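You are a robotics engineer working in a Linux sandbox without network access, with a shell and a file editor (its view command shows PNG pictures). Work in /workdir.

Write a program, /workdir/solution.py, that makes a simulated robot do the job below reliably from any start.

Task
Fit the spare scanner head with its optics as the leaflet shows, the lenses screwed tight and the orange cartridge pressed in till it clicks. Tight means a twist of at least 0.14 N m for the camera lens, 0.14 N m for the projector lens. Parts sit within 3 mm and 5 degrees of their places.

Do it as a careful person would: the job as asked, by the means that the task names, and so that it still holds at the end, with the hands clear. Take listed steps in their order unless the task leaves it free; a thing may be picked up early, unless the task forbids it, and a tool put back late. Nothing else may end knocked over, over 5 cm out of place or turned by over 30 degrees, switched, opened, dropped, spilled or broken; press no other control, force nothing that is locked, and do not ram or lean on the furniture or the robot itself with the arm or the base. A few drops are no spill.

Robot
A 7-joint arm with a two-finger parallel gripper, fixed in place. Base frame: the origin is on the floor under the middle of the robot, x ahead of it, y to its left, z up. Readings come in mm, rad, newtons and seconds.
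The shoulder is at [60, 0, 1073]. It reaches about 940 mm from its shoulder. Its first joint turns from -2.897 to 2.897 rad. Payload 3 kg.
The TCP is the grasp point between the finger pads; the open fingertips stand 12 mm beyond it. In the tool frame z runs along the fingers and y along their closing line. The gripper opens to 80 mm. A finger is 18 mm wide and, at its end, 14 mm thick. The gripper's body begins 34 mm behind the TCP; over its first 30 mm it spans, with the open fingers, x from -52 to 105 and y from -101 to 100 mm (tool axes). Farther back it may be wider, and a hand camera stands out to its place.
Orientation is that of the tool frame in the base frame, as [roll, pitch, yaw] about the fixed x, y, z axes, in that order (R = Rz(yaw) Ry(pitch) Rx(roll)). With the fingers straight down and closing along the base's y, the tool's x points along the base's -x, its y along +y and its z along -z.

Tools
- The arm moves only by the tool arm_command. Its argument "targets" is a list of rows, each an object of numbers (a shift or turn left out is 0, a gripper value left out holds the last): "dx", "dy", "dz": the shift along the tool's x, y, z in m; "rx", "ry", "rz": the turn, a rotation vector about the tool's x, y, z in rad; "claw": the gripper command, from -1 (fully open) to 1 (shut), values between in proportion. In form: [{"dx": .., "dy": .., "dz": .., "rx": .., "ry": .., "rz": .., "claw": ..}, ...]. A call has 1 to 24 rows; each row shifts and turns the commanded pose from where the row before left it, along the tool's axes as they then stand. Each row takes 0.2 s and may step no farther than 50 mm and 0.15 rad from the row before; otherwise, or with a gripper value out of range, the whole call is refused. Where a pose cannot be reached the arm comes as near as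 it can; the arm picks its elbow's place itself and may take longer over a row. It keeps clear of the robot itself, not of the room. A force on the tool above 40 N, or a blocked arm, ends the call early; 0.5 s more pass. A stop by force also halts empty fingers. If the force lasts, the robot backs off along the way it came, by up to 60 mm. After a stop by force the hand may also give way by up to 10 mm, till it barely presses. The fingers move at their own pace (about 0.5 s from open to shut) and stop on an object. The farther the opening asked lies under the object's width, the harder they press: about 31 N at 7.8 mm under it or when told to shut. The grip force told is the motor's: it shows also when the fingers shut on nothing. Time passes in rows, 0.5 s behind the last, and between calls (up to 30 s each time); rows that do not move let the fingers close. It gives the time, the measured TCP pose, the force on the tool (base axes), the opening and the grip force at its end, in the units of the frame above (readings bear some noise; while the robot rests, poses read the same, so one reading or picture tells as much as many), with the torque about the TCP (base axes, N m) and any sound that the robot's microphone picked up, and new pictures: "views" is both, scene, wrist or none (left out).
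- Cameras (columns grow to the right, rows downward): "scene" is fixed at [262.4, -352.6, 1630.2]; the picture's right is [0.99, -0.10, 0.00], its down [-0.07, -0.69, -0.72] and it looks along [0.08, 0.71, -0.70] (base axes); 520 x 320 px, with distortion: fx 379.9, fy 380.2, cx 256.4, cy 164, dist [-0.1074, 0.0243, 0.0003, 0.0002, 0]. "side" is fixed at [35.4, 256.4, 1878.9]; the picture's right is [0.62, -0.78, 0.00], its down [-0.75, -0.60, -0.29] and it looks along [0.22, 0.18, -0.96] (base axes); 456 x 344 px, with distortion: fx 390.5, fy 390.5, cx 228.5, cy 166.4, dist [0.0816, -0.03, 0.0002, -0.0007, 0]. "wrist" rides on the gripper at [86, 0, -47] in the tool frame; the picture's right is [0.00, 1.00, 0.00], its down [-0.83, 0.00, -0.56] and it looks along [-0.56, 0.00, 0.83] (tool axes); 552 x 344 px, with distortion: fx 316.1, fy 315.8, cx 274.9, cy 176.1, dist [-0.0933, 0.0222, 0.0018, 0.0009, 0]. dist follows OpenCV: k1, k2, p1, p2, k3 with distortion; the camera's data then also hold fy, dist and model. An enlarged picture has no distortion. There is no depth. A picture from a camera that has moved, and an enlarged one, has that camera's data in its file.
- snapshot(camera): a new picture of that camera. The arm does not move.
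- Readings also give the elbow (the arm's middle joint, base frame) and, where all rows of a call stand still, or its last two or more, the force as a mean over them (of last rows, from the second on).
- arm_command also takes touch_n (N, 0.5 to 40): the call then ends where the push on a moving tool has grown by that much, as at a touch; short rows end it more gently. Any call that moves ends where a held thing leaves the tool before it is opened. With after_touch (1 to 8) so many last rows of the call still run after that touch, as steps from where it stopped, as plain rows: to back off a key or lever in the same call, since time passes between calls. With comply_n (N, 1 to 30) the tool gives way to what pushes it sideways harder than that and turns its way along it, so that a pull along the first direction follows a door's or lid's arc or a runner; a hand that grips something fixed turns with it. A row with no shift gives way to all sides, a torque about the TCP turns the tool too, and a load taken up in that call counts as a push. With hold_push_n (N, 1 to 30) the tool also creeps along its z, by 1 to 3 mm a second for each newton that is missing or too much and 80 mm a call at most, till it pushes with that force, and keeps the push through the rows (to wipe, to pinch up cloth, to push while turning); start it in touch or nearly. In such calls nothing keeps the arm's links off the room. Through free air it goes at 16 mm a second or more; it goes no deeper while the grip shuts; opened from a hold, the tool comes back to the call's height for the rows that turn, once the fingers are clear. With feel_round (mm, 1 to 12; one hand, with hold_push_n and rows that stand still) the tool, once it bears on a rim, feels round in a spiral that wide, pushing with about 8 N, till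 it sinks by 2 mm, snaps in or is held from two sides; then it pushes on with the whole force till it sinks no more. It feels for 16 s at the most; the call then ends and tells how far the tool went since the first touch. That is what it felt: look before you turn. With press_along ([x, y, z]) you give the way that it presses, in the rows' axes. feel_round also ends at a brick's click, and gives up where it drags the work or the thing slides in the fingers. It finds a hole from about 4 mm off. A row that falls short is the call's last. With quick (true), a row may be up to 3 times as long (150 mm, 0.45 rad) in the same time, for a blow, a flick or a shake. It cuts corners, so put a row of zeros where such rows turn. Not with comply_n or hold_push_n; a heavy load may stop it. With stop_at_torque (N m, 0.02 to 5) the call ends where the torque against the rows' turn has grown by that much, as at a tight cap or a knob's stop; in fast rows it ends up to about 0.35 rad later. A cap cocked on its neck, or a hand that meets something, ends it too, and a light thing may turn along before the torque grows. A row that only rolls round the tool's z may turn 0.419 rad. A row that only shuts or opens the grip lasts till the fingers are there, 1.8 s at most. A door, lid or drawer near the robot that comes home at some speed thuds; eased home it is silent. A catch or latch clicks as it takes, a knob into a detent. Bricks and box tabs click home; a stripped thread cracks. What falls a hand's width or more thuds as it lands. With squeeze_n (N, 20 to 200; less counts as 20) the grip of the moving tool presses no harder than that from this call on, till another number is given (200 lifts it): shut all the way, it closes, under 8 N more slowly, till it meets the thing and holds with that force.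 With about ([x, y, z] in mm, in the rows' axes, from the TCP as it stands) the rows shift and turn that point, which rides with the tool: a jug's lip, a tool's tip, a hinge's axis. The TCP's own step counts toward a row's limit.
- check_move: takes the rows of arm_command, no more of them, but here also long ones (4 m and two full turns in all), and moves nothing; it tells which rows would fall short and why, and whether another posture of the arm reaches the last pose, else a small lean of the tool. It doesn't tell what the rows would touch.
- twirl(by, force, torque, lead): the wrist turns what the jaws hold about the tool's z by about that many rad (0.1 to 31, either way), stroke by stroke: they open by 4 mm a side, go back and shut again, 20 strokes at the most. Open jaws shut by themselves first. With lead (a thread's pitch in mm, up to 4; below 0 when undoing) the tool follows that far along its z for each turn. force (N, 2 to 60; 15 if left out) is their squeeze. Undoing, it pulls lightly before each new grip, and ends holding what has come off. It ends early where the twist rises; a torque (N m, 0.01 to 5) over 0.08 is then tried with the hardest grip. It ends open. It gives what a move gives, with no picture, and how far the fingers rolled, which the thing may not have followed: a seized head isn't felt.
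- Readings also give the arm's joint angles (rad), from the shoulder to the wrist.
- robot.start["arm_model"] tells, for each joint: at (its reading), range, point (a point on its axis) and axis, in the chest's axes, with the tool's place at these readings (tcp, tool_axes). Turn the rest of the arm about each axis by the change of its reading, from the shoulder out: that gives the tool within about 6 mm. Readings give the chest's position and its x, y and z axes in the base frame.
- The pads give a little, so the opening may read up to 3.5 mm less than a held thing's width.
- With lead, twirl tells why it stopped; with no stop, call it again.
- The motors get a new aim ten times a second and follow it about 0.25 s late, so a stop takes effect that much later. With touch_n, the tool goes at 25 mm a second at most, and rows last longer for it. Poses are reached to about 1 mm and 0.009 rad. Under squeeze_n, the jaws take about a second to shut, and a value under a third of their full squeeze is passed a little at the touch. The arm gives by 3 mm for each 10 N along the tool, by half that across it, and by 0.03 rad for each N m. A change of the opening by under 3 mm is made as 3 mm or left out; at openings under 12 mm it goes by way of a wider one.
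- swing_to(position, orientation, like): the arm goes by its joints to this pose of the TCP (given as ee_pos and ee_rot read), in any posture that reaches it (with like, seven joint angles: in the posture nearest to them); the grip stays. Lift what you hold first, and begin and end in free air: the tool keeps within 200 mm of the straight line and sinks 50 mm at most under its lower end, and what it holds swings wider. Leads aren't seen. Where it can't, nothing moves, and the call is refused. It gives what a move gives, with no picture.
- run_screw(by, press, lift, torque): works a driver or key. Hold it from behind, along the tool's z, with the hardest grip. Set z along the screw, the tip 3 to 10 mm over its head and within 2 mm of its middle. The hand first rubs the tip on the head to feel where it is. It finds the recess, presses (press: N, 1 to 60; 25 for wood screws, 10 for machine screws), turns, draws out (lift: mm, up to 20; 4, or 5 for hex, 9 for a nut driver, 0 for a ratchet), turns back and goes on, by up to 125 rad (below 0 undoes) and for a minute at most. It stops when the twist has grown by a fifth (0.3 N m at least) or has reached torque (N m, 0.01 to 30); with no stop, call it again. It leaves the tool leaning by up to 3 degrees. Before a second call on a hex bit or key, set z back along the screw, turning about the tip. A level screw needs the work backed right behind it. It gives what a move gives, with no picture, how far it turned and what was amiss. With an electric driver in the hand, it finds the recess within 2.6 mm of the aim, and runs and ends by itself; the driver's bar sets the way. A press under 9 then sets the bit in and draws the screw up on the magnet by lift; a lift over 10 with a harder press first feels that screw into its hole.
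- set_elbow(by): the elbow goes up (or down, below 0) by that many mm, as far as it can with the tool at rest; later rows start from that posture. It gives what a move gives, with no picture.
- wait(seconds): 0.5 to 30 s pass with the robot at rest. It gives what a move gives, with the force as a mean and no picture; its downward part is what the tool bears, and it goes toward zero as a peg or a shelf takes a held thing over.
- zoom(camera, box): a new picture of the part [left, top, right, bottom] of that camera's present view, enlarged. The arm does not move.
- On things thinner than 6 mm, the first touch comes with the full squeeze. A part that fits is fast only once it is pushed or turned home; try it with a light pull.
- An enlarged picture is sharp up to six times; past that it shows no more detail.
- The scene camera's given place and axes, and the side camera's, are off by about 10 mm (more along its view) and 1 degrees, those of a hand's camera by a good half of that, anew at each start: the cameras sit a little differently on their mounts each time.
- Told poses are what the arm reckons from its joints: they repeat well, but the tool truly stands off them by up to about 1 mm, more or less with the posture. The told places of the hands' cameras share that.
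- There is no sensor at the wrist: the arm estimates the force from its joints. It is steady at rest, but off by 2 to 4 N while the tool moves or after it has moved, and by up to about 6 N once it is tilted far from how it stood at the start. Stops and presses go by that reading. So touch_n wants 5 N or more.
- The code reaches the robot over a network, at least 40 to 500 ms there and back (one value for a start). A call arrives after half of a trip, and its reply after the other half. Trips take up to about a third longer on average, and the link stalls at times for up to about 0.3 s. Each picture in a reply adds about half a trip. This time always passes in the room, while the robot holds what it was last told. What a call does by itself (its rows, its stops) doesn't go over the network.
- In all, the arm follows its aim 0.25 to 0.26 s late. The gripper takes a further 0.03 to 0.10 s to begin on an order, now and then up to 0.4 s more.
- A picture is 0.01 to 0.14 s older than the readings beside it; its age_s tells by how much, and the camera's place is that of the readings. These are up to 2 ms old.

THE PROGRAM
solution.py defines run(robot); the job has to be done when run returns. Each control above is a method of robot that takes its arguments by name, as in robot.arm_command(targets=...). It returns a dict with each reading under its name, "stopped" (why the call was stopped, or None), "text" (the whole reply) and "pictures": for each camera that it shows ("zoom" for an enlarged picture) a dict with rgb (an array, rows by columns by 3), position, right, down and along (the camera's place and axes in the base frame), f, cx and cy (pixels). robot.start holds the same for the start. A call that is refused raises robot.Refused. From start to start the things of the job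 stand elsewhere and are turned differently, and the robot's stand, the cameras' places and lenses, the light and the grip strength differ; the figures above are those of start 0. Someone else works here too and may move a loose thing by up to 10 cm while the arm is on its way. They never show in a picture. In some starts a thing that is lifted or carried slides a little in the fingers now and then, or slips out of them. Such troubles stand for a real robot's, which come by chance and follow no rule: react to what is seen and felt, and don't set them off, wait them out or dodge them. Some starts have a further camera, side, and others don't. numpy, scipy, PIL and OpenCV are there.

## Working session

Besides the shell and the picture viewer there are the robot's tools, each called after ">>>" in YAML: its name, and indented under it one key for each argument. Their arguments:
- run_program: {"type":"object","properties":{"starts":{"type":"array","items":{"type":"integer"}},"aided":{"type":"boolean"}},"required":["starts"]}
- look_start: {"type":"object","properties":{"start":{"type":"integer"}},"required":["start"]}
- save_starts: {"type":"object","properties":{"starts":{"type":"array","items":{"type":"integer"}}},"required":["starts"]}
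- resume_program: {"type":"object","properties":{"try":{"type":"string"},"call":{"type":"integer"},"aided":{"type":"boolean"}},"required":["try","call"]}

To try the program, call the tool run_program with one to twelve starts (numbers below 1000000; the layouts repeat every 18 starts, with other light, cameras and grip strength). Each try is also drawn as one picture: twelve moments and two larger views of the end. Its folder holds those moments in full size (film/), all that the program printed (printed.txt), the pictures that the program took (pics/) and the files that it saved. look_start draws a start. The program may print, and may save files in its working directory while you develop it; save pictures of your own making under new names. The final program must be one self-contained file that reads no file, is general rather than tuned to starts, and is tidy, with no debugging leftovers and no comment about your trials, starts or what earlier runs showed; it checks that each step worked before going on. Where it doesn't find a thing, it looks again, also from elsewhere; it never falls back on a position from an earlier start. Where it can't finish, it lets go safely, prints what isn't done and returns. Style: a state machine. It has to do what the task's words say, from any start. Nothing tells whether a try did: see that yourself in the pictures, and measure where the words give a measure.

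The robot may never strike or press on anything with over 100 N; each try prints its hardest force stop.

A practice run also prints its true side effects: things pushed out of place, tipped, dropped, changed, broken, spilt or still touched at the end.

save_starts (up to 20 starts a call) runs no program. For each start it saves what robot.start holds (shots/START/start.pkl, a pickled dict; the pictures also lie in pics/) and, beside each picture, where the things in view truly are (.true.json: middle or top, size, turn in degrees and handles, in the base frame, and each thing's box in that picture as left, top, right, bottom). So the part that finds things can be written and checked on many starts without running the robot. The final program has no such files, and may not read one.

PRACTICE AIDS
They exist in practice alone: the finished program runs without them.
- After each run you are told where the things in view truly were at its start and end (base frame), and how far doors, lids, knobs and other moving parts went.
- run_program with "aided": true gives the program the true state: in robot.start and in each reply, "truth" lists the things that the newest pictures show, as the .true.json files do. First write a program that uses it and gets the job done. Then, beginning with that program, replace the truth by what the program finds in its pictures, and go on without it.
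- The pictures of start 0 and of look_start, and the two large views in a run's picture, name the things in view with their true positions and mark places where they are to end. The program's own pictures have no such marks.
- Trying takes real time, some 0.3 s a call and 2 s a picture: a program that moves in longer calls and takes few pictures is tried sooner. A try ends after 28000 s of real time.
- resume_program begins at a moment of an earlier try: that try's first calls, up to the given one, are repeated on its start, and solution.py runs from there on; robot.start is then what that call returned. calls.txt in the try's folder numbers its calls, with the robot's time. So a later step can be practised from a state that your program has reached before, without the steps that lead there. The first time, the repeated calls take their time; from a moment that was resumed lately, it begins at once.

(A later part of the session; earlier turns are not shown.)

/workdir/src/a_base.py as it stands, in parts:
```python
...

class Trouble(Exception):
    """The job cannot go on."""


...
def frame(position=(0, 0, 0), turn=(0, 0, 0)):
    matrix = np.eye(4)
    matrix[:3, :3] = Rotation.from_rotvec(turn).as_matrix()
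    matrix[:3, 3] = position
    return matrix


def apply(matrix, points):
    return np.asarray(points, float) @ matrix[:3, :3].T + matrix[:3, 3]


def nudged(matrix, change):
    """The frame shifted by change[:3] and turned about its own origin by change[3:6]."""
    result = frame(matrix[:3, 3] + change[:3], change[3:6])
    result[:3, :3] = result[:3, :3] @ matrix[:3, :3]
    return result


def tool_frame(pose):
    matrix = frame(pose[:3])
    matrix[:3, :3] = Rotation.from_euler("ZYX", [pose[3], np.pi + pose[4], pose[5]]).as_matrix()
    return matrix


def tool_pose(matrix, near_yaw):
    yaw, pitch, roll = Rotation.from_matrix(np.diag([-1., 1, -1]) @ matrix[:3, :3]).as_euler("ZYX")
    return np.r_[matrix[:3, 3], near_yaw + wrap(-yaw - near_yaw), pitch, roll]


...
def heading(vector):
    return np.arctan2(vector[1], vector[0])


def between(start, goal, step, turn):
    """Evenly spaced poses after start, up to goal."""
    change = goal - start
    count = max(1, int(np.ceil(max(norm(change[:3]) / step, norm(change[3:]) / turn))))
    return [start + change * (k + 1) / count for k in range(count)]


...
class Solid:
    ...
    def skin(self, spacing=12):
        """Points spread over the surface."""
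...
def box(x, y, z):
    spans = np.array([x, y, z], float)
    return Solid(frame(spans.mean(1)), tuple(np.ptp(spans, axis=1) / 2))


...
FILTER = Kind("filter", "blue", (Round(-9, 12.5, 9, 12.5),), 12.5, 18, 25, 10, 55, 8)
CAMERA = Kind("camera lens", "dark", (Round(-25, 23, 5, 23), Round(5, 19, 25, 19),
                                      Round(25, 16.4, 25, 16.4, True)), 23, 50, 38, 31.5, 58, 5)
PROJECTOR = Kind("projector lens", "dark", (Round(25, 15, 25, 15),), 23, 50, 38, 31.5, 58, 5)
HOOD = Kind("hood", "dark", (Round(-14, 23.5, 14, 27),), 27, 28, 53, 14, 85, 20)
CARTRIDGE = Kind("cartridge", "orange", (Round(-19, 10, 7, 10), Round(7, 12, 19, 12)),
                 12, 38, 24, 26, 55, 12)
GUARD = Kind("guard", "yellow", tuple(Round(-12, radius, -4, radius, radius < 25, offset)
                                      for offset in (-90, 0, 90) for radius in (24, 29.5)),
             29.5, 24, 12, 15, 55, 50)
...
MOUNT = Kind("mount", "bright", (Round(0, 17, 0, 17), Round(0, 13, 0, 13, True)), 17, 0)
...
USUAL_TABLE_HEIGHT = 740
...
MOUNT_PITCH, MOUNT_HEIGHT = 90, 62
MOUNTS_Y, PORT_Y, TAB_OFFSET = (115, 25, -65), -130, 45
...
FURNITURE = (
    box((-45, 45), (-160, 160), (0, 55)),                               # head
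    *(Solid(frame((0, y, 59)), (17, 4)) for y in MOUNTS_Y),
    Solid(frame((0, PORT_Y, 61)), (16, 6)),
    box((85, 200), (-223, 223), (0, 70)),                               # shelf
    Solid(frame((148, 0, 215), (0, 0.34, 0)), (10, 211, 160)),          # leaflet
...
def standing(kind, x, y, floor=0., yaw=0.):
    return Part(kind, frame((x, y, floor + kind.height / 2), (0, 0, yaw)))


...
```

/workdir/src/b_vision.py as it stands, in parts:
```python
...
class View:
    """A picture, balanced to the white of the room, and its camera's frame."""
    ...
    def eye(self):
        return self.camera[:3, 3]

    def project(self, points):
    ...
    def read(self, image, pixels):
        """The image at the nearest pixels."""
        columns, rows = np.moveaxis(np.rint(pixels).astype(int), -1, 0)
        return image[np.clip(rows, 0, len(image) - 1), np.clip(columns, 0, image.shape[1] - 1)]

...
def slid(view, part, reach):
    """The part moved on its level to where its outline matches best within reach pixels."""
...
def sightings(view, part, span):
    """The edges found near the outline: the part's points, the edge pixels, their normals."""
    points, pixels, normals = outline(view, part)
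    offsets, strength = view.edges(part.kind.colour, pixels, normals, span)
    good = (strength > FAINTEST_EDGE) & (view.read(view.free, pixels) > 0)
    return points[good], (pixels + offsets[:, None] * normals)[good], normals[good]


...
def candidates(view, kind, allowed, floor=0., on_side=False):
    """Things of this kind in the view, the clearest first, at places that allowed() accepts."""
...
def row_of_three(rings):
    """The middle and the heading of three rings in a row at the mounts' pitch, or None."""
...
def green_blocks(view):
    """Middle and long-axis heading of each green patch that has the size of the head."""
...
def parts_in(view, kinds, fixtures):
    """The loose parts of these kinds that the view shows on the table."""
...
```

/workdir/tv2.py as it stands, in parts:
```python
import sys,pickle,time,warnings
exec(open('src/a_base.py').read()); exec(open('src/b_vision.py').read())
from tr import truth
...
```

View /workdir/v/a.png

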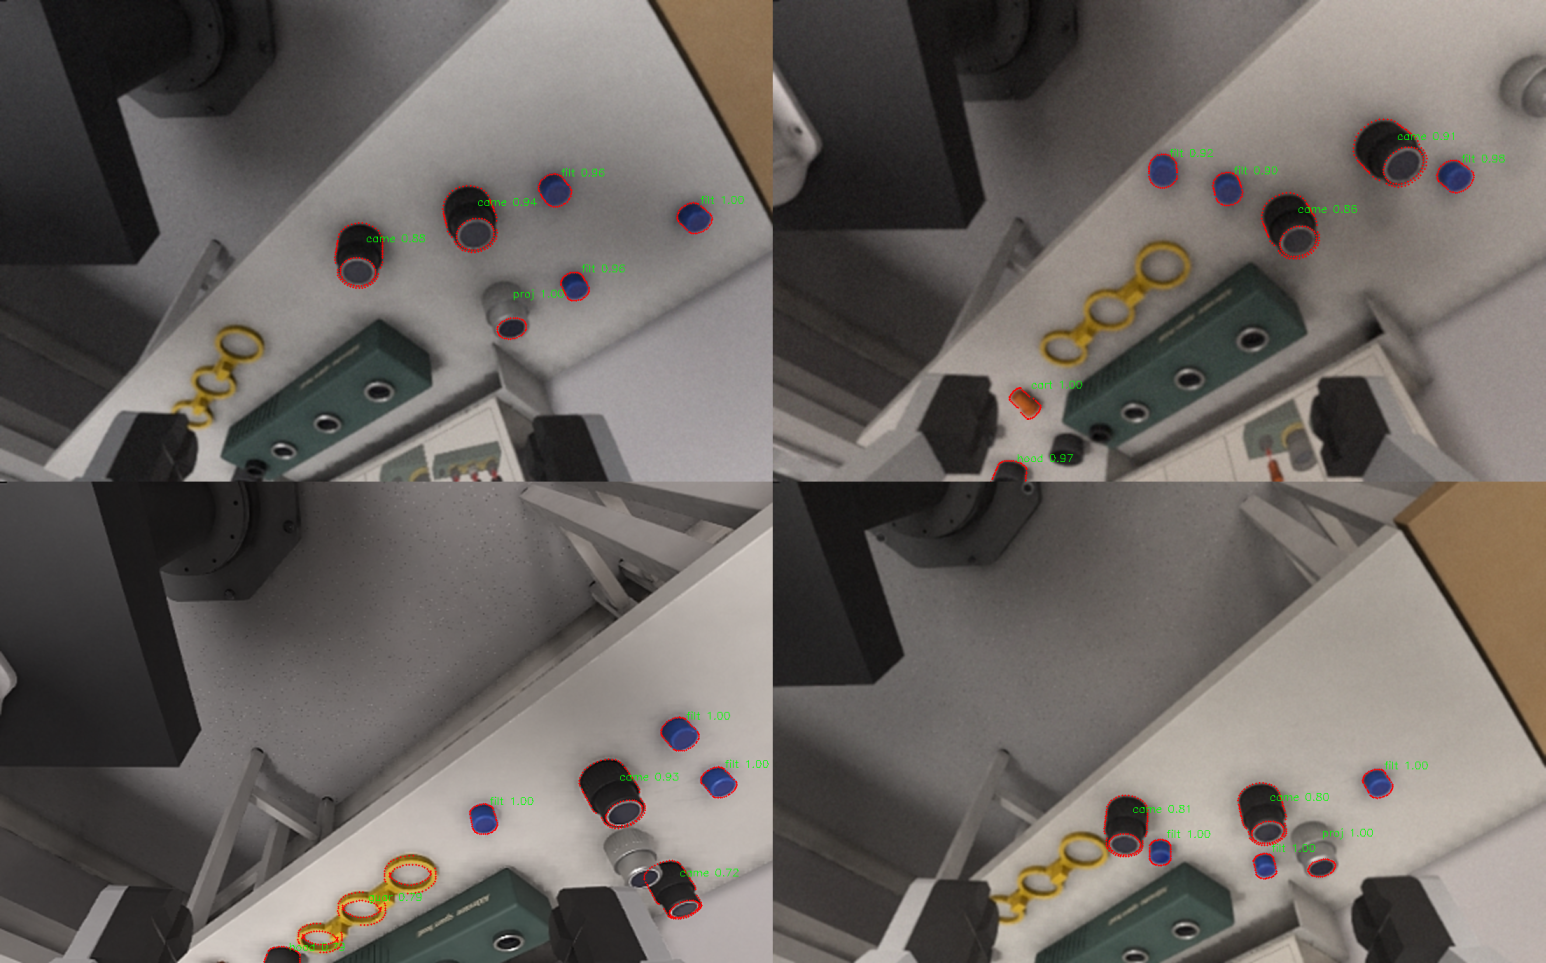

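```bash
cd /workdir && python3 - <<'E'
p='src/a_base.py'; s=open(p).read()
s=s.replace('''class Trouble(Exception):
    """The job cannot go on."""
''','''class Setback(Exception):
    """A step did not go as it should; the program takes stock and tries again."""
''')
open(p,'w').write(s)
E
cat > src/c_arm.py <<'E'


# ---------------------------------------------------------------- the arm

FULLY_OPEN = 80
WRIST_BACK, WRIST_SIDE, ARM_LENGTH = 207, 88, 715
HAND_BODY = np.vstack([solid.skin() for solid in (
    box((-20, 20), (-101, 101), (-45, -34)),
    box((-32, 32), (-104, 101), (-100, -45)),
    box((-46, 46), (-90, 46), (-250, -100)),
    box((72, 112), (-18, 18), (-80, -38)),       # camera
    box((-52, 72), (-18, 18), (-85, -40)))])


def fingers(opening):
    """Points on each of the two fingers, in the tool frame."""
    half = opening / 2
    finger = np.vstack([box((-9, 9), (half, half + 14), (-6, 12)).skin(7),
                        box((-11, 11), (half, half + 26), (-34, -12)).skin(9)])
    return finger, finger * [1, -1, 1]


def camera_frame(picture):
    matrix = frame(picture["position"])
    matrix[:3, :3] = np.array([picture["right"], picture["down"], picture["along"]]).T
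    return matrix


def claw(opening):
    return float(np.clip(1 - 2 * opening / FULLY_OPEN, -1, 1))


class Arm:
    """Moves and looks in the bench frame, and keeps track of the commanded pose."""

    def __init__(self, robot):
        self.robot = robot
        self.reply = robot.start
        self.bench = np.eye(4)
        self.aim = tool_pose(self.tool, 0)
        self.mount = inv(self.tool) @ camera_frame(robot.start["pictures"]["wrist"])
        self.shoulder = np.add(robot.start["chest position"], robot.start["arm_model"]["point"][1])

    @property
    def tool(self):
        turn = Rotation.from_euler("xyz", self.reply["ee_rot"]).as_rotvec()
        return inv(self.bench) @ frame(self.reply["ee_pos"], turn)

    @property
    def pose(self):
        return tool_pose(self.tool, self.aim[3])

    @property
    def width(self):
        return self.reply["width"]

    def shift_bench(self, change):
        """Let the bench frame be this frame from now on."""
        self.bench = self.bench @ change
        self.shoulder = apply(inv(change), self.shoulder)
        self.aim = tool_pose(inv(change) @ tool_frame(self.aim), self.aim[3] - heading(change[:, 0]))

    def bearing(self, point):
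        return heading(point[:3] - self.shoulder)

    def wrist(self, pose):
        tool = tool_frame(pose)
        behind = apply(tool, [0, 0, -WRIST_BACK])
        inward = self.shoulder - behind
        inward -= tool[:3, 2] * (inward @ tool[:3, 2])
        return behind + WRIST_SIDE * inward / norm(inward)

    def reaches(self, pose):
        return (norm(self.wrist(pose) - self.shoulder) < ARM_LENGTH
                and -1.75 < pose[3] - self.bearing(pose) < 3.45)

    def rows(self, poses):
        frames = [tool_frame(pose) for pose in (self.aim, *poses)]
        steps = [inv(before) @ after for before, after in zip(frames, frames[1:])]
        return [dict(zip(("dx", "dy", "dz", "rx", "ry", "rz"),
                         [*(step[:3, 3] / 1000).tolist(),
                          *Rotation.from_matrix(step[:3, :3]).as_rotvec().tolist()]))
                for step in steps]

    def command(self, rows, goal, **options):
        """Run the rows, which lead to goal. Tells whether they ran to their end."""
        self.reply = self.robot.arm_command(targets=rows, **options)
        self.aim = np.array(goal, float)
        yielding = self.reply["stopped"] or "hold_push_n" in options
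        self.aim += (self.pose - self.aim) * (1 if yielding else 0.3)
        return not self.reply["stopped"]

    def advance(self, goal, step=45, opening=None, **options):
        """Go straight to goal. Tells whether nothing stopped the arm."""
        poses = between(self.aim, np.asarray(goal, float), step, 0.14)
        while poses:
            rows = self.rows(poses[:24])
            if opening is not None:
                rows[0]["claw"] = claw(opening)
            if not self.command(rows, poses[:24][-1], **options):
                return False
            poses = poses[24:]
        return True

    def move(self, goal, **options):
        if not self.advance(goal, **options):
            raise Setback(f"the arm was stopped: {self.reply['stopped']}")

    def grip(self, opening):
        self.command([{"claw": claw(opening)}], self.aim)

    def look(self):
        """A picture from the hand camera, with the fingers masked."""
        self.command([{}], self.aim, views="wrist")
        cover = [apply(self.tool, finger * [1.15, 1, 1.1]) for finger in fingers(self.width - 2)]
        return View(self.reply["pictures"]["wrist"], self.tool @ self.mount, cover)

    def calibrate(self, shots):
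        """From (view, tool frame) pairs of the mounts, correct the camera's place and the bench."""
        rings = [standing(MOUNT, 0, y, MOUNT_HEIGHT) for y in MOUNTS_Y]
        spread = np.r_[[6] * 3, [0.015] * 3, [20] * 3, 0, 0, 0.05, [0.1] * 3 * len(shots)]

        def pose_cameras(values):
            change = values * spread
            for (view, tool), slack in zip(shots, change[12:].reshape(-1, 3)):
                view.camera = (frame(slack) @ inv(frame(change[6:9], change[9:12])) @ tool
                               @ nudged(self.mount, change))

        def misses(values):
            pose_cameras(values)
            return np.concatenate([values] + [((view.project(points) - found) * normals).sum(1)
                                              for view, points, found, normals in seen])

        values = np.zeros(len(spread))
        for reach, span in ((16, 3), (0, 3), (0, 2)):
            pose_cameras(values)
            seen = []
            for (view, _), ring in product(shots, rings):
                match = slid(view, ring, reach)
                points, found, normals = sightings(view, match, span)
                if match.support > 0.6 and len(points) > 50:
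                    seen.append((view, apply(ring.place, points), found, normals))
            if len(seen) < 2 * len(shots):
                raise Setback("the mounts were not seen clearly")
            fit = least_squares(misses, values, loss="soft_l1", f_scale=1.5)
            values = fit.x
        if np.median(np.abs(fit.fun)) > 0.8:
            raise Setback("the pictures of the mounts do not agree")
        change = values * spread
        self.mount = nudged(self.mount, change)
        self.shift_bench(frame(change[6:9], change[9:12]))
E
cat > src/dev.py <<'E'


# ================================================================ development harness
import pickle, time, traceback
np.set_printoptions(precision=2, suppress=True, linewidth=200)
LOG = []
class Proxy:
    def __init__(s, robot):
        s.robot = robot; s.start = robot.start; s.Refused = robot.Refused; s.n = 0; s.job = None
    def __getattr__(s, name):
        def call(**kw):
            s.n += 1
            r = getattr(s.robot, name)(**kw)
            j = s.job
            if name == 'check_move':
                print(f'  #{s.n} check', r['text'][:260].replace('\n', ' | ')); return r
            if 'ee_pos' in r:
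                T = inv(j.arm.bench) @ frame(r['ee_pos'], Rotation.from_euler('xyz', r['ee_rot']).as_rotvec())
                p = tool_pose(T, j.arm.aim[3])
                extra = [l for l in r['text'].split('\n') if l.startswith(('heard', 'the tool went'))]
                opts = {k: v for k, v in kw.items() if k != 'targets'}
                print(f"  #{s.n} t{r['t']:.0f} n{len(kw.get('targets', []))} [{p[0]:.1f} {p[1]:.1f} {p[2]:.1f} | {p[3]:.3f} {p[4]:.3f} {p[5]:.3f}] F{r['ft_force']} Tz{r['ft_torque'][2]} w{r['width']} q7 {r['joint angles'][6]:.2f}", opts or '', (r['stopped'] or '')[11:75], extra or '')
            if r.get('pictures'):
                tr = [(t['name'], apply(inv(j.arm.bench), t['centre']).round(1), t['tilt'] if 'tilt' in t else None) for t in r.get('truth', [])]
                LOG.append(dict(n=s.n, state=getattr(j, 'state_name', ''), reply={k: v for k, v in r.items()}, bench=j.arm.bench.copy(), mount=j.arm.mount.copy(), yaw=j.arm.aim[3], held=getattr(j, 'held', None) and (j.held.kind.name, j.held.place.copy())))
                if getattr(j, 'target', None) is not None and tr:
                    near = min(tr, key=lambda t: norm(t[1] - (j.target.middle if not j.held else apply(T, j.held.middle))))
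                    print('      truth', *near, '' if not j.held else f'in tool {apply(inv(T), near[1])}')
            return r
        return call
def dev_run(robot, main):
    t0 = time.time(); c0 = time.process_time()
    proxy = Proxy(robot)
    try:
        main(proxy)
    except Exception:
        traceback.print_exc()
    finally:
        pickle.dump(LOG, open('log.pkl', 'wb'))
        print('real', round(time.time() - t0), 'cpu', round(time.process_time() - c0), time.strftime('%H:%M:%S', time.gmtime(t0)))
E
cat > src/x1.py <<'E'
class J: pass
def main(robot):
    j = robot.job = J(); arm = j.arm = Arm(robot)
    B = [b for p in robot.start['pictures'].values() for b in green_blocks(View(p, camera_frame(p)))]
    _, m, a = min(B, key=lambda b: b[0]); a -= np.pi/2
    if np.cos(a - heading(m)) < 0: a += np.pi
    arm.shift_bench(frame((*m, USUAL_TABLE_HEIGHT), (0, 0, a)))
    arm.move([-110, arm.aim[1], 260, *arm.aim[3:]]); arm.move([-90, 25, 230, 0, 0, 0])
    v = arm.look()
    rings = candidates(v, MOUNT, lambda p: (np.abs(p[:, :2]) < (110, 230)).all(1), MOUNT_HEIGHT)
    print([(r.middle, r.support) for r in rings])
    mid, h = row_of_three(rings); print(mid, h)
    arm.shift_bench(frame((*mid[:2], 0), (0, 0, h % np.pi - np.pi/2)) @ frame((0, -25, 0)))
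    shots = []
    for p in ([-30,25,180,0,0,0],[-20,60,150,.9,0,0],[-20,-10,150,-.9,0,0],[-25,25,140,0,.4,0],[-50,25,150,0,-.25,0],[-10,25,112,0,0,0],[-20,0,140,0,0,.3],[-20,50,140,0,0,-.3]):
        arm.move(p); shots.append((arm.look(), arm.tool))
    m0 = arm.mount.copy(); arm.calibrate(shots); print('mount', arm.mount[:3,3], Rotation.from_matrix(arm.mount[:3,:3]@m0[:3,:3].T).as_rotvec()*1000, 'bench', arm.bench[:3,3], np.degrees(heading(arm.bench[:,0])))
    for y in (0, 300, -300):
        arm.move([-105, y, 270, 0, .15, 0]); v = arm.look()
        for q in parts_in(v, (FILTER, CAMERA, PROJECTOR, GUARD, HOOD, CARTRIDGE), FURNITURE):
            c = apply(arm.bench, q.middle); t = min(arm.reply['truth'], key=lambda t: norm(c - t['centre'])); print('   ', q.kind.name, q.middle, round(q.support, 2), t['name'], c - t['centre'])
    for goal in ([0,-300,100,0,0,0],[300,-700,100,0,0,0],[-100,-300,100,-2.9,0,0],[-450,0,10,0,0,0]):
        r = robot.robot.check_move(targets=arm.rows(between(arm.aim, np.array(goal,float), 200, 1))); print(r)
def run(robot): dev_run(robot, main)
E
cat src/a_base.py src/b_vision.py src/c_arm.py src/dev.py src/x1.py > solution.py
```

```text
(no output)
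```

>>> run_program:
  starts: [6,14,16,3]
  aided: true

```text
start 6: the program ran to its end; ended at 43 s after 29 calls; force stops 0; side effects: none; picture: runs/013_start6/film.png
truly, at the start (base frame, mm): blue filter middle [378.0, 577.0, 749.0], turned -114.0 degrees; lens hood middle [864.0, 371.0, 754.0], turned -24.0 degrees; blue filter middle [277.0, 605.0, 749.0], turned -143.0 degrees; lens hood middle [648.0, 210.0, 754.0], turned -1.0 degrees; blue filter middle [185.0, 653.0, 749.0], turned 177.0 degrees; lens hood middle [802.0, 191.0, 754.0], turned 61.0 degrees; yellow lens guard middle [521.0, 384.0, 752.0], turned 128.0 degrees; camera lens middle [171.0, 731.0, 765.0], turned 60.0 degrees; projector lens middle [439.0, 749.0, 765.0], turned -54.0 degrees; camera lens middle [273.0, 697.0, 765.0], turned 5.0 degrees; drying cartridge middle [797.0, 306.0, 751.0], turned 84.0 degrees
truly, at the end (base frame, mm): blue filter middle [378.0, 577.0, 749.0], turned -114.0 degrees; lens hood middle [864.0, 371.0, 754.0], turned -24.0 degrees; blue filter middle [277.0, 605.0, 749.0], turned -143.0 degrees; lens hood middle [648.0, 210.0, 754.0], turned -1.0 degrees; blue filter middle [185.0, 653.0, 749.0], turned 177.0 degrees; lens hood middle [802.0, 191.0, 754.0], turned 61.0 degrees; yellow lens guard middle [521.0, 384.0, 752.0], turned 128.0 degrees; camera lens middle [171.0, 731.0, 765.0], turned 60.0 degrees; projector lens middle [439.0, 749.0, 765.0], turned -54.0 degrees; camera lens middle [273.0, 697.0, 765.0], turned 5.0 degrees; drying cartridge middle [797.0, 306.0, 751.0], turned 84.0 degrees; leaflet middle [690.0, 570.0, 958.0], turned -45.0 degrees; spare scanner head middle [590.0, 470.0, 773.0],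 turned -45.0 degrees
0, 46.0, 50.0], 'yaw': 5.0, 'tilt': 0, 'foot_top_z': [740.0, 790.0]}, {'name': 'drying cartridge', 'centre': [797.0, 306.0, 751.0], 'size': [24.0, 24.0, 38.0], 'yaw': 84.0, 'tilt': 85, 'foot_top_z': [738.0, 765.0]}, {'name': 'leaflet', 'centre': [690.0, 570.0, 958.0], 'size': [420.0, 110.0, 297.0], 'yaw': -45.0, 'tilt': 0, 'foot_top_z': [810.0, 1107.0]}, {'name': 'spare scanner head', 'centre': [590.0, 470.0, 773.0], 'size': [320.0, 90.0, 67.0], 'yaw': -45.0, 'tilt': 0, 'foot_top_z': [740.0, 807.0]}], 'pictures': {}}
{'stopped': None, 'text': 'every row is in reach', 'every row is in reach': '', 'truth': [{'name': 'blue filter', 'centre': [378.0, 577.0, 749.0], 'size': [25.0, 25.0, 18.0], 'yaw': -114.0, 'tilt': 0, 'foot_top_z': [740.0, 758.0]}, {'name': 'lens hood', 'centre': [864.0, 371.0, 754.0], 'size': [54.0, 54.0, 28.0], 'yaw': -24.0, 'tilt': 0, 'foot_top_z': [740.0, 768.0]}, {'name': 'blue filter', 'centre': [277.0, 605.0, 749.0], 'size': [25.0, 25.0, 18.0], 'yaw': -143.0, 'tilt': 0, 'foot_top_z': [740.0, 758.0]}, {'name': 'lens hood', 'centre': [648.0, 210.0, 754.0], 'size': [54.0, 54.0, 28.0], 'yaw': -1.0, 'tilt': 0, 'foot_top_z': [740.0, 768.0]}, {'name': 'blue filter', 'centre': [185.0, 653.0, 749.0], 'size': [25.0, 25.0, 18.0], 'yaw': 177.0, 'tilt': 0, 'foot_top_z': [740.0, 758.0]}, {'name': 'lens hood', 'centre': [802.0, 191.0, 754.0], 'size': [54.0, 54.0, 28.0], 'yaw': 61.0, 'tilt': 0, 'foot_top_z': [740.0, 768.0]}, {'name': 'yellow lens guard', 'centre': [521.0, 384.0, 752.0], 'size': [239.0, 59.0, 24.0], 'yaw': 128.0, 'tilt': 0, 'foot_top_z': [740.0, 764.0]}, {'name': 'camera lens', 'centre': [171.0, 731.0, 765.0], 'size': [46.0, 46.0, 50.0], 'yaw': 60.0, 'tilt': 0, 'foot_top_z': [740.0, 790.0]}, {'name': 'projector lens', 'centre': [439.0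, 749.0, 765.0], 'size': [46.0, 46.0, 50.0], 'yaw': -54.0, 'tilt': 0, 'foot_top_z': [740.0, 790.0]}, {'name': 'camera lens', 'centre': [273.0, 697.0, 765.0], 'size': [46.0, 46.0, 50.0], 'yaw': 5.0, 'tilt': 0, 'foot_top_z': [740.0, 790.0]}, {'name': 'drying cartridge', 'centre': [797.0, 306.0, 751.0], 'size': [24.0, 24.0, 38.0], 'yaw': 84.0, 'tilt': 85, 'foot_top_z': [738.0, 765.0]}, {'name': 'leaflet', 'centre': [690.0, 570.0, 958.0], 'size': [420.0, 110.0, 297.0], 'yaw': -45.0, 'tilt': 0, 'foot_top_z': [810.0, 1107.0]}, {'name': 'spare scanner head', 'centre': [590.0, 470.0, 773.0], 'size': [320.0, 90.0, 67.0], 'yaw': -45.0, 'tilt': 0, 'foot_top_z': [740.0, 807.0]}], 'pictures': {}}
real 31 cpu 7 06:26:48

start 14: the program ran to its end; ended at 4 s after 3 calls; force stops 0; side effects: none; picture: runs/013_start14/film.png
truly, at the start (base frame, mm): blue filter middle [424.0, 651.0, 749.0], turned 164.0 degrees; lens hood middle [594.0, 211.0, 754.0], turned -100.0 degrees; blue filter middle [391.0, 808.0, 749.0], turned -130.0 degrees; lens hood middle [840.0, 271.0, 754.0], turned -40.0 degrees; blue filter middle [312.0, 701.0, 749.0], turned -41.0 degrees; lens hood middle [649.0, 138.0, 754.0], turned 178.0 degrees; yellow lens guard middle [435.0, 333.0, 752.0], turned -44.0 degrees; camera lens middle [298.0, 567.0, 765.0], turned 98.0 degrees; projector lens middle [265.0, 761.0, 765.0], turned -29.0 degrees; camera lens middle [170.0, 629.0, 765.0], turned 17.0 degrees; drying cartridge middle [521.0, 350.0, 751.0], turned -75.0 degrees; spare scanner head middle [555.0, 435.0, 773.0], turned -45.0 degrees; leaflet middle [654.0, 534.0, 958.0], turned -45.0 degrees
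truly, at the end (base frame, mm): blue filter middle [424.0, 651.0, 749.0], turned 164.0 degrees; lens hood middle [594.0, 211.0, 754.0], turned -100.0 degrees; blue filter middle [391.0, 808.0, 749.0], turned -130.0 degrees; lens hood middle [840.0, 271.0, 754.0], turned -40.0 degrees; blue filter middle [312.0, 701.0, 749.0], turned -41.0 degrees; lens hood middle [649.0, 138.0, 754.0], turned 178.0 degrees; yellow lens guard middle [435.0, 333.0, 752.0], turned -44.0 degrees; camera lens middle [298.0, 567.0, 765.0], turned 98.0 degrees; projector lens middle [265.0, 761.0, 765.0], turned -29.0 degrees; camera lens middle [170.0, 629.0, 765.0], turned 17.0 degrees; drying cartridge middle [521.0, 350.0, 751.0], turned -75.0 degrees; spare scanner head middle [555.0, 435.0, 773.0], turned -45.0 degrees; leaflet middle [654.0, 534.0, 958.0], turned -45.0 degrees
  #1 t1 n4 [-109.2 -27.7 260.0 | -0.795 0.002 0.002] F[-0.4, -0.1, 0.3] Tz-0.15 w79.9 q7 0.65   
  #2 t3 n6 [-90.1 25.1 229.9 | 0.004 0.005 0.002] F[-1.2, -0.5, 0.1] Tz0.2 w79.9 q7 -0.03   
  #3 t4 n1 [-90.1 25.1 230.0 | -0.002 0.003 0.002] F[-1.2, -0.4, 0.2] Tz0.21 w79.9 q7 -0.03 {'views': 'wrist'}  
[(array([  6.94, 118.24,  62.  ]), np.float64(1.0))]
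Traceback (most recent call last):
  File "solution.py", line 658, in dev_run
    main(proxy)
    ~~~~^^^^^^^
  File "solution.py", line 675, in main
    mid, h = row_of_three(rings); print(mid, h)
    ^^^^^^
TypeError: cannot unpack non-iterable NoneType object
real 3 cpu 1 06:26:47

start 16: the program ran to its end; ended at 48 s after 29 calls; force stops 0; side effects: none; picture: runs/013_start16/film.png
truly, at the start (base frame, mm): blue filter middle [229.0, -294.0, 749.0], turned 135.0 degrees; lens hood middle [208.0, -599.0, 754.0], turned -129.0 degrees; blue filter middle [407.0, -213.0, 749.0], turned -102.0 degrees; lens hood middle [140.0, -473.0, 754.0], turned -169.0 degrees; blue filter middle [494.0, -185.0, 749.0], turned 26.0 degrees; lens hood middle [179.0, -781.0, 754.0], turned -4.0 degrees; yellow lens guard middle [285.0, -336.0, 752.0], turned -140.0 degrees; camera lens middle [544.0, -233.0, 765.0], turned -121.0 degrees; projector lens middle [678.0, -248.0, 765.0], turned 120.0 degrees; camera lens middle [674.0, -96.0, 765.0], turned 125.0 degrees; drying cartridge middle [263.0, -660.0, 751.0], turned 129.0 degrees; leaflet middle [464.0, -513.0, 958.0], turned -135.0 degrees; spare scanner head middle [364.0, -414.0, 773.0], turned -135.0 degrees
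truly, at the end (base frame, mm): blue filter middle [229.0, -294.0, 749.0], turned 135.0 degrees; lens hood middle [208.0, -599.0, 754.0], turned -129.0 degrees; blue filter middle [407.0, -213.0, 749.0], turned -102.0 degrees; lens hood middle [140.0, -473.0, 754.0], turned -169.0 degrees; blue filter middle [494.0, -185.0, 749.0], turned 26.0 degrees; lens hood middle [179.0, -781.0, 754.0], turned -4.0 degrees; yellow lens guard middle [285.0, -336.0, 752.0], turned -140.0 degrees; camera lens middle [544.0, -233.0, 765.0], turned -121.0 degrees; projector lens middle [678.0, -248.0, 765.0], turned 120.0 degrees; camera lens middle [674.0, -96.0, 765.0], turned 125.0 degrees; drying cartridge middle [263.0, -660.0, 751.0], turned 129.0 degrees; leaflet middle [464.0, -513.0, 958.0], turned -135.0 degrees; spare scanner head middle [364.0, -414.0, 773.0], turned -135.0 degrees
297.0], 'yaw': -135.0, 'tilt': 0, 'foot_top_z': [810.0, 1107.0]}, {'name': 'spare scanner head', 'centre': [364.0, -414.0, 773.0], 'size': [320.0, 90.0, 67.0], 'yaw': -135.0, 'tilt': 0, 'foot_top_z': [740.0, 807.0]}], 'pictures': {}}
{'stopped': None, 'text': 'would fall short: row 2, 3 (row 2: joint 4 at its end (1 is at the shoulder); short by 6.0 mm and 0.0 rad; no clear posture reaches the last pose from here)', 'would fall short': 'row 2, 3 (row 2: joint 4 at its end (1 is at the shoulder); short by 6.0 mm and 0.0 rad; no clear posture reaches the last pose from here)', 'truth': [{'name': 'blue filter', 'centre': [229.0, -294.0, 749.0], 'size': [25.0, 25.0, 18.0], 'yaw': 135.0, 'tilt': 0, 'foot_top_z': [740.0, 758.0]}, {'name': 'lens hood', 'centre': [208.0, -599.0, 754.0], 'size': [54.0, 54.0, 28.0], 'yaw': -129.0, 'tilt': 0, 'foot_top_z': [740.0, 768.0]}, {'name': 'blue filter', 'centre':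 [407.0, -213.0, 749.0], 'size': [25.0, 25.0, 18.0], 'yaw': -102.0, 'tilt': 0, 'foot_top_z': [740.0, 758.0]}, {'name': 'lens hood', 'centre': [140.0, -473.0, 754.0], 'size': [54.0, 54.0, 28.0], 'yaw': -169.0, 'tilt': 0, 'foot_top_z': [740.0, 768.0]}, {'name': 'blue filter', 'centre': [494.0, -185.0, 749.0], 'size': [25.0, 25.0, 18.0], 'yaw': 26.0, 'tilt': 0, 'foot_top_z': [740.0, 758.0]}, {'name': 'lens hood', 'centre': [179.0, -781.0, 754.0], 'size': [54.0, 54.0, 28.0], 'yaw': -4.0, 'tilt': 0, 'foot_top_z': [740.0, 768.0]}, {'name': 'yellow lens guard', 'centre': [285.0, -336.0, 752.0], 'size': [239.0, 59.0, 24.0], 'yaw': -140.0, 'tilt': 0, 'foot_top_z': [740.0, 764.0]}, {'name': 'camera lens', 'centre': [544.0, -233.0, 765.0], 'size': [46.0, 46.0, 50.0], 'yaw': -121.0, 'tilt': 0, 'foot_top_z': [740.0, 790.0]}, {'name': 'projector lens', 'centre': [678.0, -248.0, 765.0], 'size': [46.0, 46.0, 50.0], 'yaw': 120.0, 'tilt': 0, 'foot_top_z': [740.0, 790.0]}, {'name': 'camera lens', 'centre': [674.0, -96.0, 765.0], 'size': [46.0, 46.0, 50.0], 'yaw': 125.0, 'tilt': 0, 'foot_top_z': [740.0, 790.0]}, {'name': 'drying cartridge', 'centre': [263.0, -660.0, 751.0], 'size': [24.0, 24.0, 38.0], 'yaw': 129.0, 'tilt': 86, 'foot_top_z': [736.0, 767.0]}, {'name': 'leaflet', 'centre': [464.0, -513.0, 958.0], 'size': [420.0, 110.0, 297.0], 'yaw': -135.0, 'tilt': 0, 'foot_top_z': [810.0, 1107.0]}, {'name': 'spare scanner head', 'centre': [364.0, -414.0, 773.0], 'size': [320.0, 90.0, 67.0], 'yaw': -135.0, 'tilt': 0, 'foot_top_z': [740.0, 807.0]}], 'pictures': {}}
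real 32 cpu 7 06:26:48

start 3: the program ran to its end; ended at 54 s after 29 calls; force stops 0; side effects: none; picture: runs/013_start3/film.png
truly, at the start (base frame, mm): blue filter middle [678.0, 237.0, 749.0], turned -121.0 degrees; lens hood middle [471.0, -375.0, 754.0], turned -115.0 degrees; blue filter middle [516.0, 402.0, 749.0], turned 135.0 degrees; lens hood middle [445.0, -248.0, 754.0], turned 39.0 degrees; blue filter middle [553.0, 297.0, 749.0], turned 169.0 degrees; lens hood middle [567.0, -300.0, 754.0], turned 94.0 degrees; yellow lens guard middle [426.0, -21.0, 752.0], turned -81.0 degrees; camera lens middle [389.0, 325.0, 765.0], turned -132.0 degrees; projector lens middle [460.0, 196.0, 765.0], turned -118.0 degrees; camera lens middle [444.0, 420.0, 765.0], turned 132.0 degrees; drying cartridge middle [647.0, -320.0, 751.0], turned -65.0 degrees; spare scanner head middle [550.0, -35.0, 773.0], turned -90.0 degrees; leaflet middle [691.0, -35.0, 958.0], turned -90.0 degrees
truly, at the end (base frame, mm): blue filter middle [678.0, 237.0, 749.0], turned -121.0 degrees; lens hood middle [471.0, -375.0, 754.0], turned -115.0 degrees; blue filter middle [516.0, 402.0, 749.0], turned 135.0 degrees; lens hood middle [445.0, -248.0, 754.0], turned 39.0 degrees; blue filter middle [553.0, 297.0, 749.0], turned 169.0 degrees; lens hood middle [567.0, -300.0, 754.0], turned 94.0 degrees; yellow lens guard middle [426.0, -21.0, 752.0], turned -81.0 degrees; camera lens middle [389.0, 325.0, 765.0], turned -132.0 degrees; projector lens middle [460.0, 196.0, 765.0], turned -118.0 degrees; camera lens middle [444.0, 420.0, 765.0], turned 132.0 degrees; drying cartridge middle [647.0, -320.0, 751.0], turned -65.0 degrees; leaflet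 middle [691.0, -35.0, 958.0], turned -90.0 degrees; spare scanner head middle [550.0, -35.0, 773.0], turned -90.0 degrees
 110.0, 297.0], 'yaw': -90.0, 'tilt': 0, 'foot_top_z': [810.0, 1107.0]}, {'name': 'spare scanner head', 'centre': [550.0, -35.0, 773.0], 'size': [320.0, 90.0, 67.0], 'yaw': -90.0, 'tilt': 0, 'foot_top_z': [740.0, 807.0]}], 'pictures': {}}
{'stopped': None, 'text': 'would fall short: row 2, 3 (row 2: joint 4 at its end (1 is at the shoulder); short by 52.0 mm and 0.017 rad; no clear posture reaches the last pose from here)', 'would fall short': 'row 2, 3 (row 2: joint 4 at its end (1 is at the shoulder); short by 52.0 mm and 0.017 rad; no clear posture reaches the last pose from here)', 'truth': [{'name': 'blue filter', 'centre': [678.0, 237.0, 749.0], 'size': [25.0, 25.0, 18.0], 'yaw': -121.0, 'tilt': 0, 'foot_top_z': [740.0, 758.0]}, {'name': 'lens hood', 'centre': [471.0, -375.0, 754.0], 'size': [54.0, 54.0, 28.0], 'yaw': -115.0, 'tilt': 0, 'foot_top_z': [740.0, 768.0]}, {'name': 'blue filter', 'centre': [516.0, 402.0, 749.0], 'size': [25.0, 25.0, 18.0], 'yaw': 135.0, 'tilt': 0, 'foot_top_z': [740.0, 758.0]}, {'name': 'lens hood', 'centre': [445.0, -248.0, 754.0], 'size': [54.0, 54.0, 28.0], 'yaw': 39.0, 'tilt': 0, 'foot_top_z': [740.0, 768.0]}, {'name': 'blue filter', 'centre': [553.0, 297.0, 749.0], 'size': [25.0, 25.0, 18.0], 'yaw': 169.0, 'tilt': 0, 'foot_top_z': [740.0, 758.0]}, {'name': 'lens hood', 'centre': [567.0, -300.0, 754.0], 'size': [54.0, 54.0, 28.0], 'yaw': 94.0, 'tilt': 0, 'foot_top_z': [740.0, 768.0]}, {'name': 'yellow lens guard', 'centre': [426.0, -21.0, 752.0], 'size': [239.0, 59.0, 24.0], 'yaw': -81.0, 'tilt': 0, 'foot_top_z': [740.0, 764.0]}, {'name': 'camera lens', 'centre': [389.0, 325.0, 765.0], 'size': [46.0, 46.0, 50.0],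 'yaw': -132.0, 'tilt': 0, 'foot_top_z': [740.0, 790.0]}, {'name': 'projector lens', 'centre': [460.0, 196.0, 765.0], 'size': [46.0, 46.0, 50.0], 'yaw': -118.0, 'tilt': 0, 'foot_top_z': [740.0, 790.0]}, {'name': 'camera lens', 'centre': [444.0, 420.0, 765.0], 'size': [46.0, 46.0, 50.0], 'yaw': 132.0, 'tilt': 0, 'foot_top_z': [740.0, 790.0]}, {'name': 'drying cartridge', 'centre': [647.0, -320.0, 751.0], 'size': [24.0, 24.0, 38.0], 'yaw': -65.0, 'tilt': 85, 'foot_top_z': [738.0, 765.0]}, {'name': 'leaflet', 'centre': [691.0, -35.0, 958.0], 'size': [420.0, 110.0, 297.0], 'yaw': -90.0, 'tilt': 0, 'foot_top_z': [810.0, 1107.0]}, {'name': 'spare scanner head', 'centre': [550.0, -35.0, 773.0], 'size': [320.0, 90.0, 67.0], 'yaw': -90.0, 'tilt': 0, 'foot_top_z': [740.0, 807.0]}], 'pictures': {}}
real 35 cpu 7 06:26:47
```

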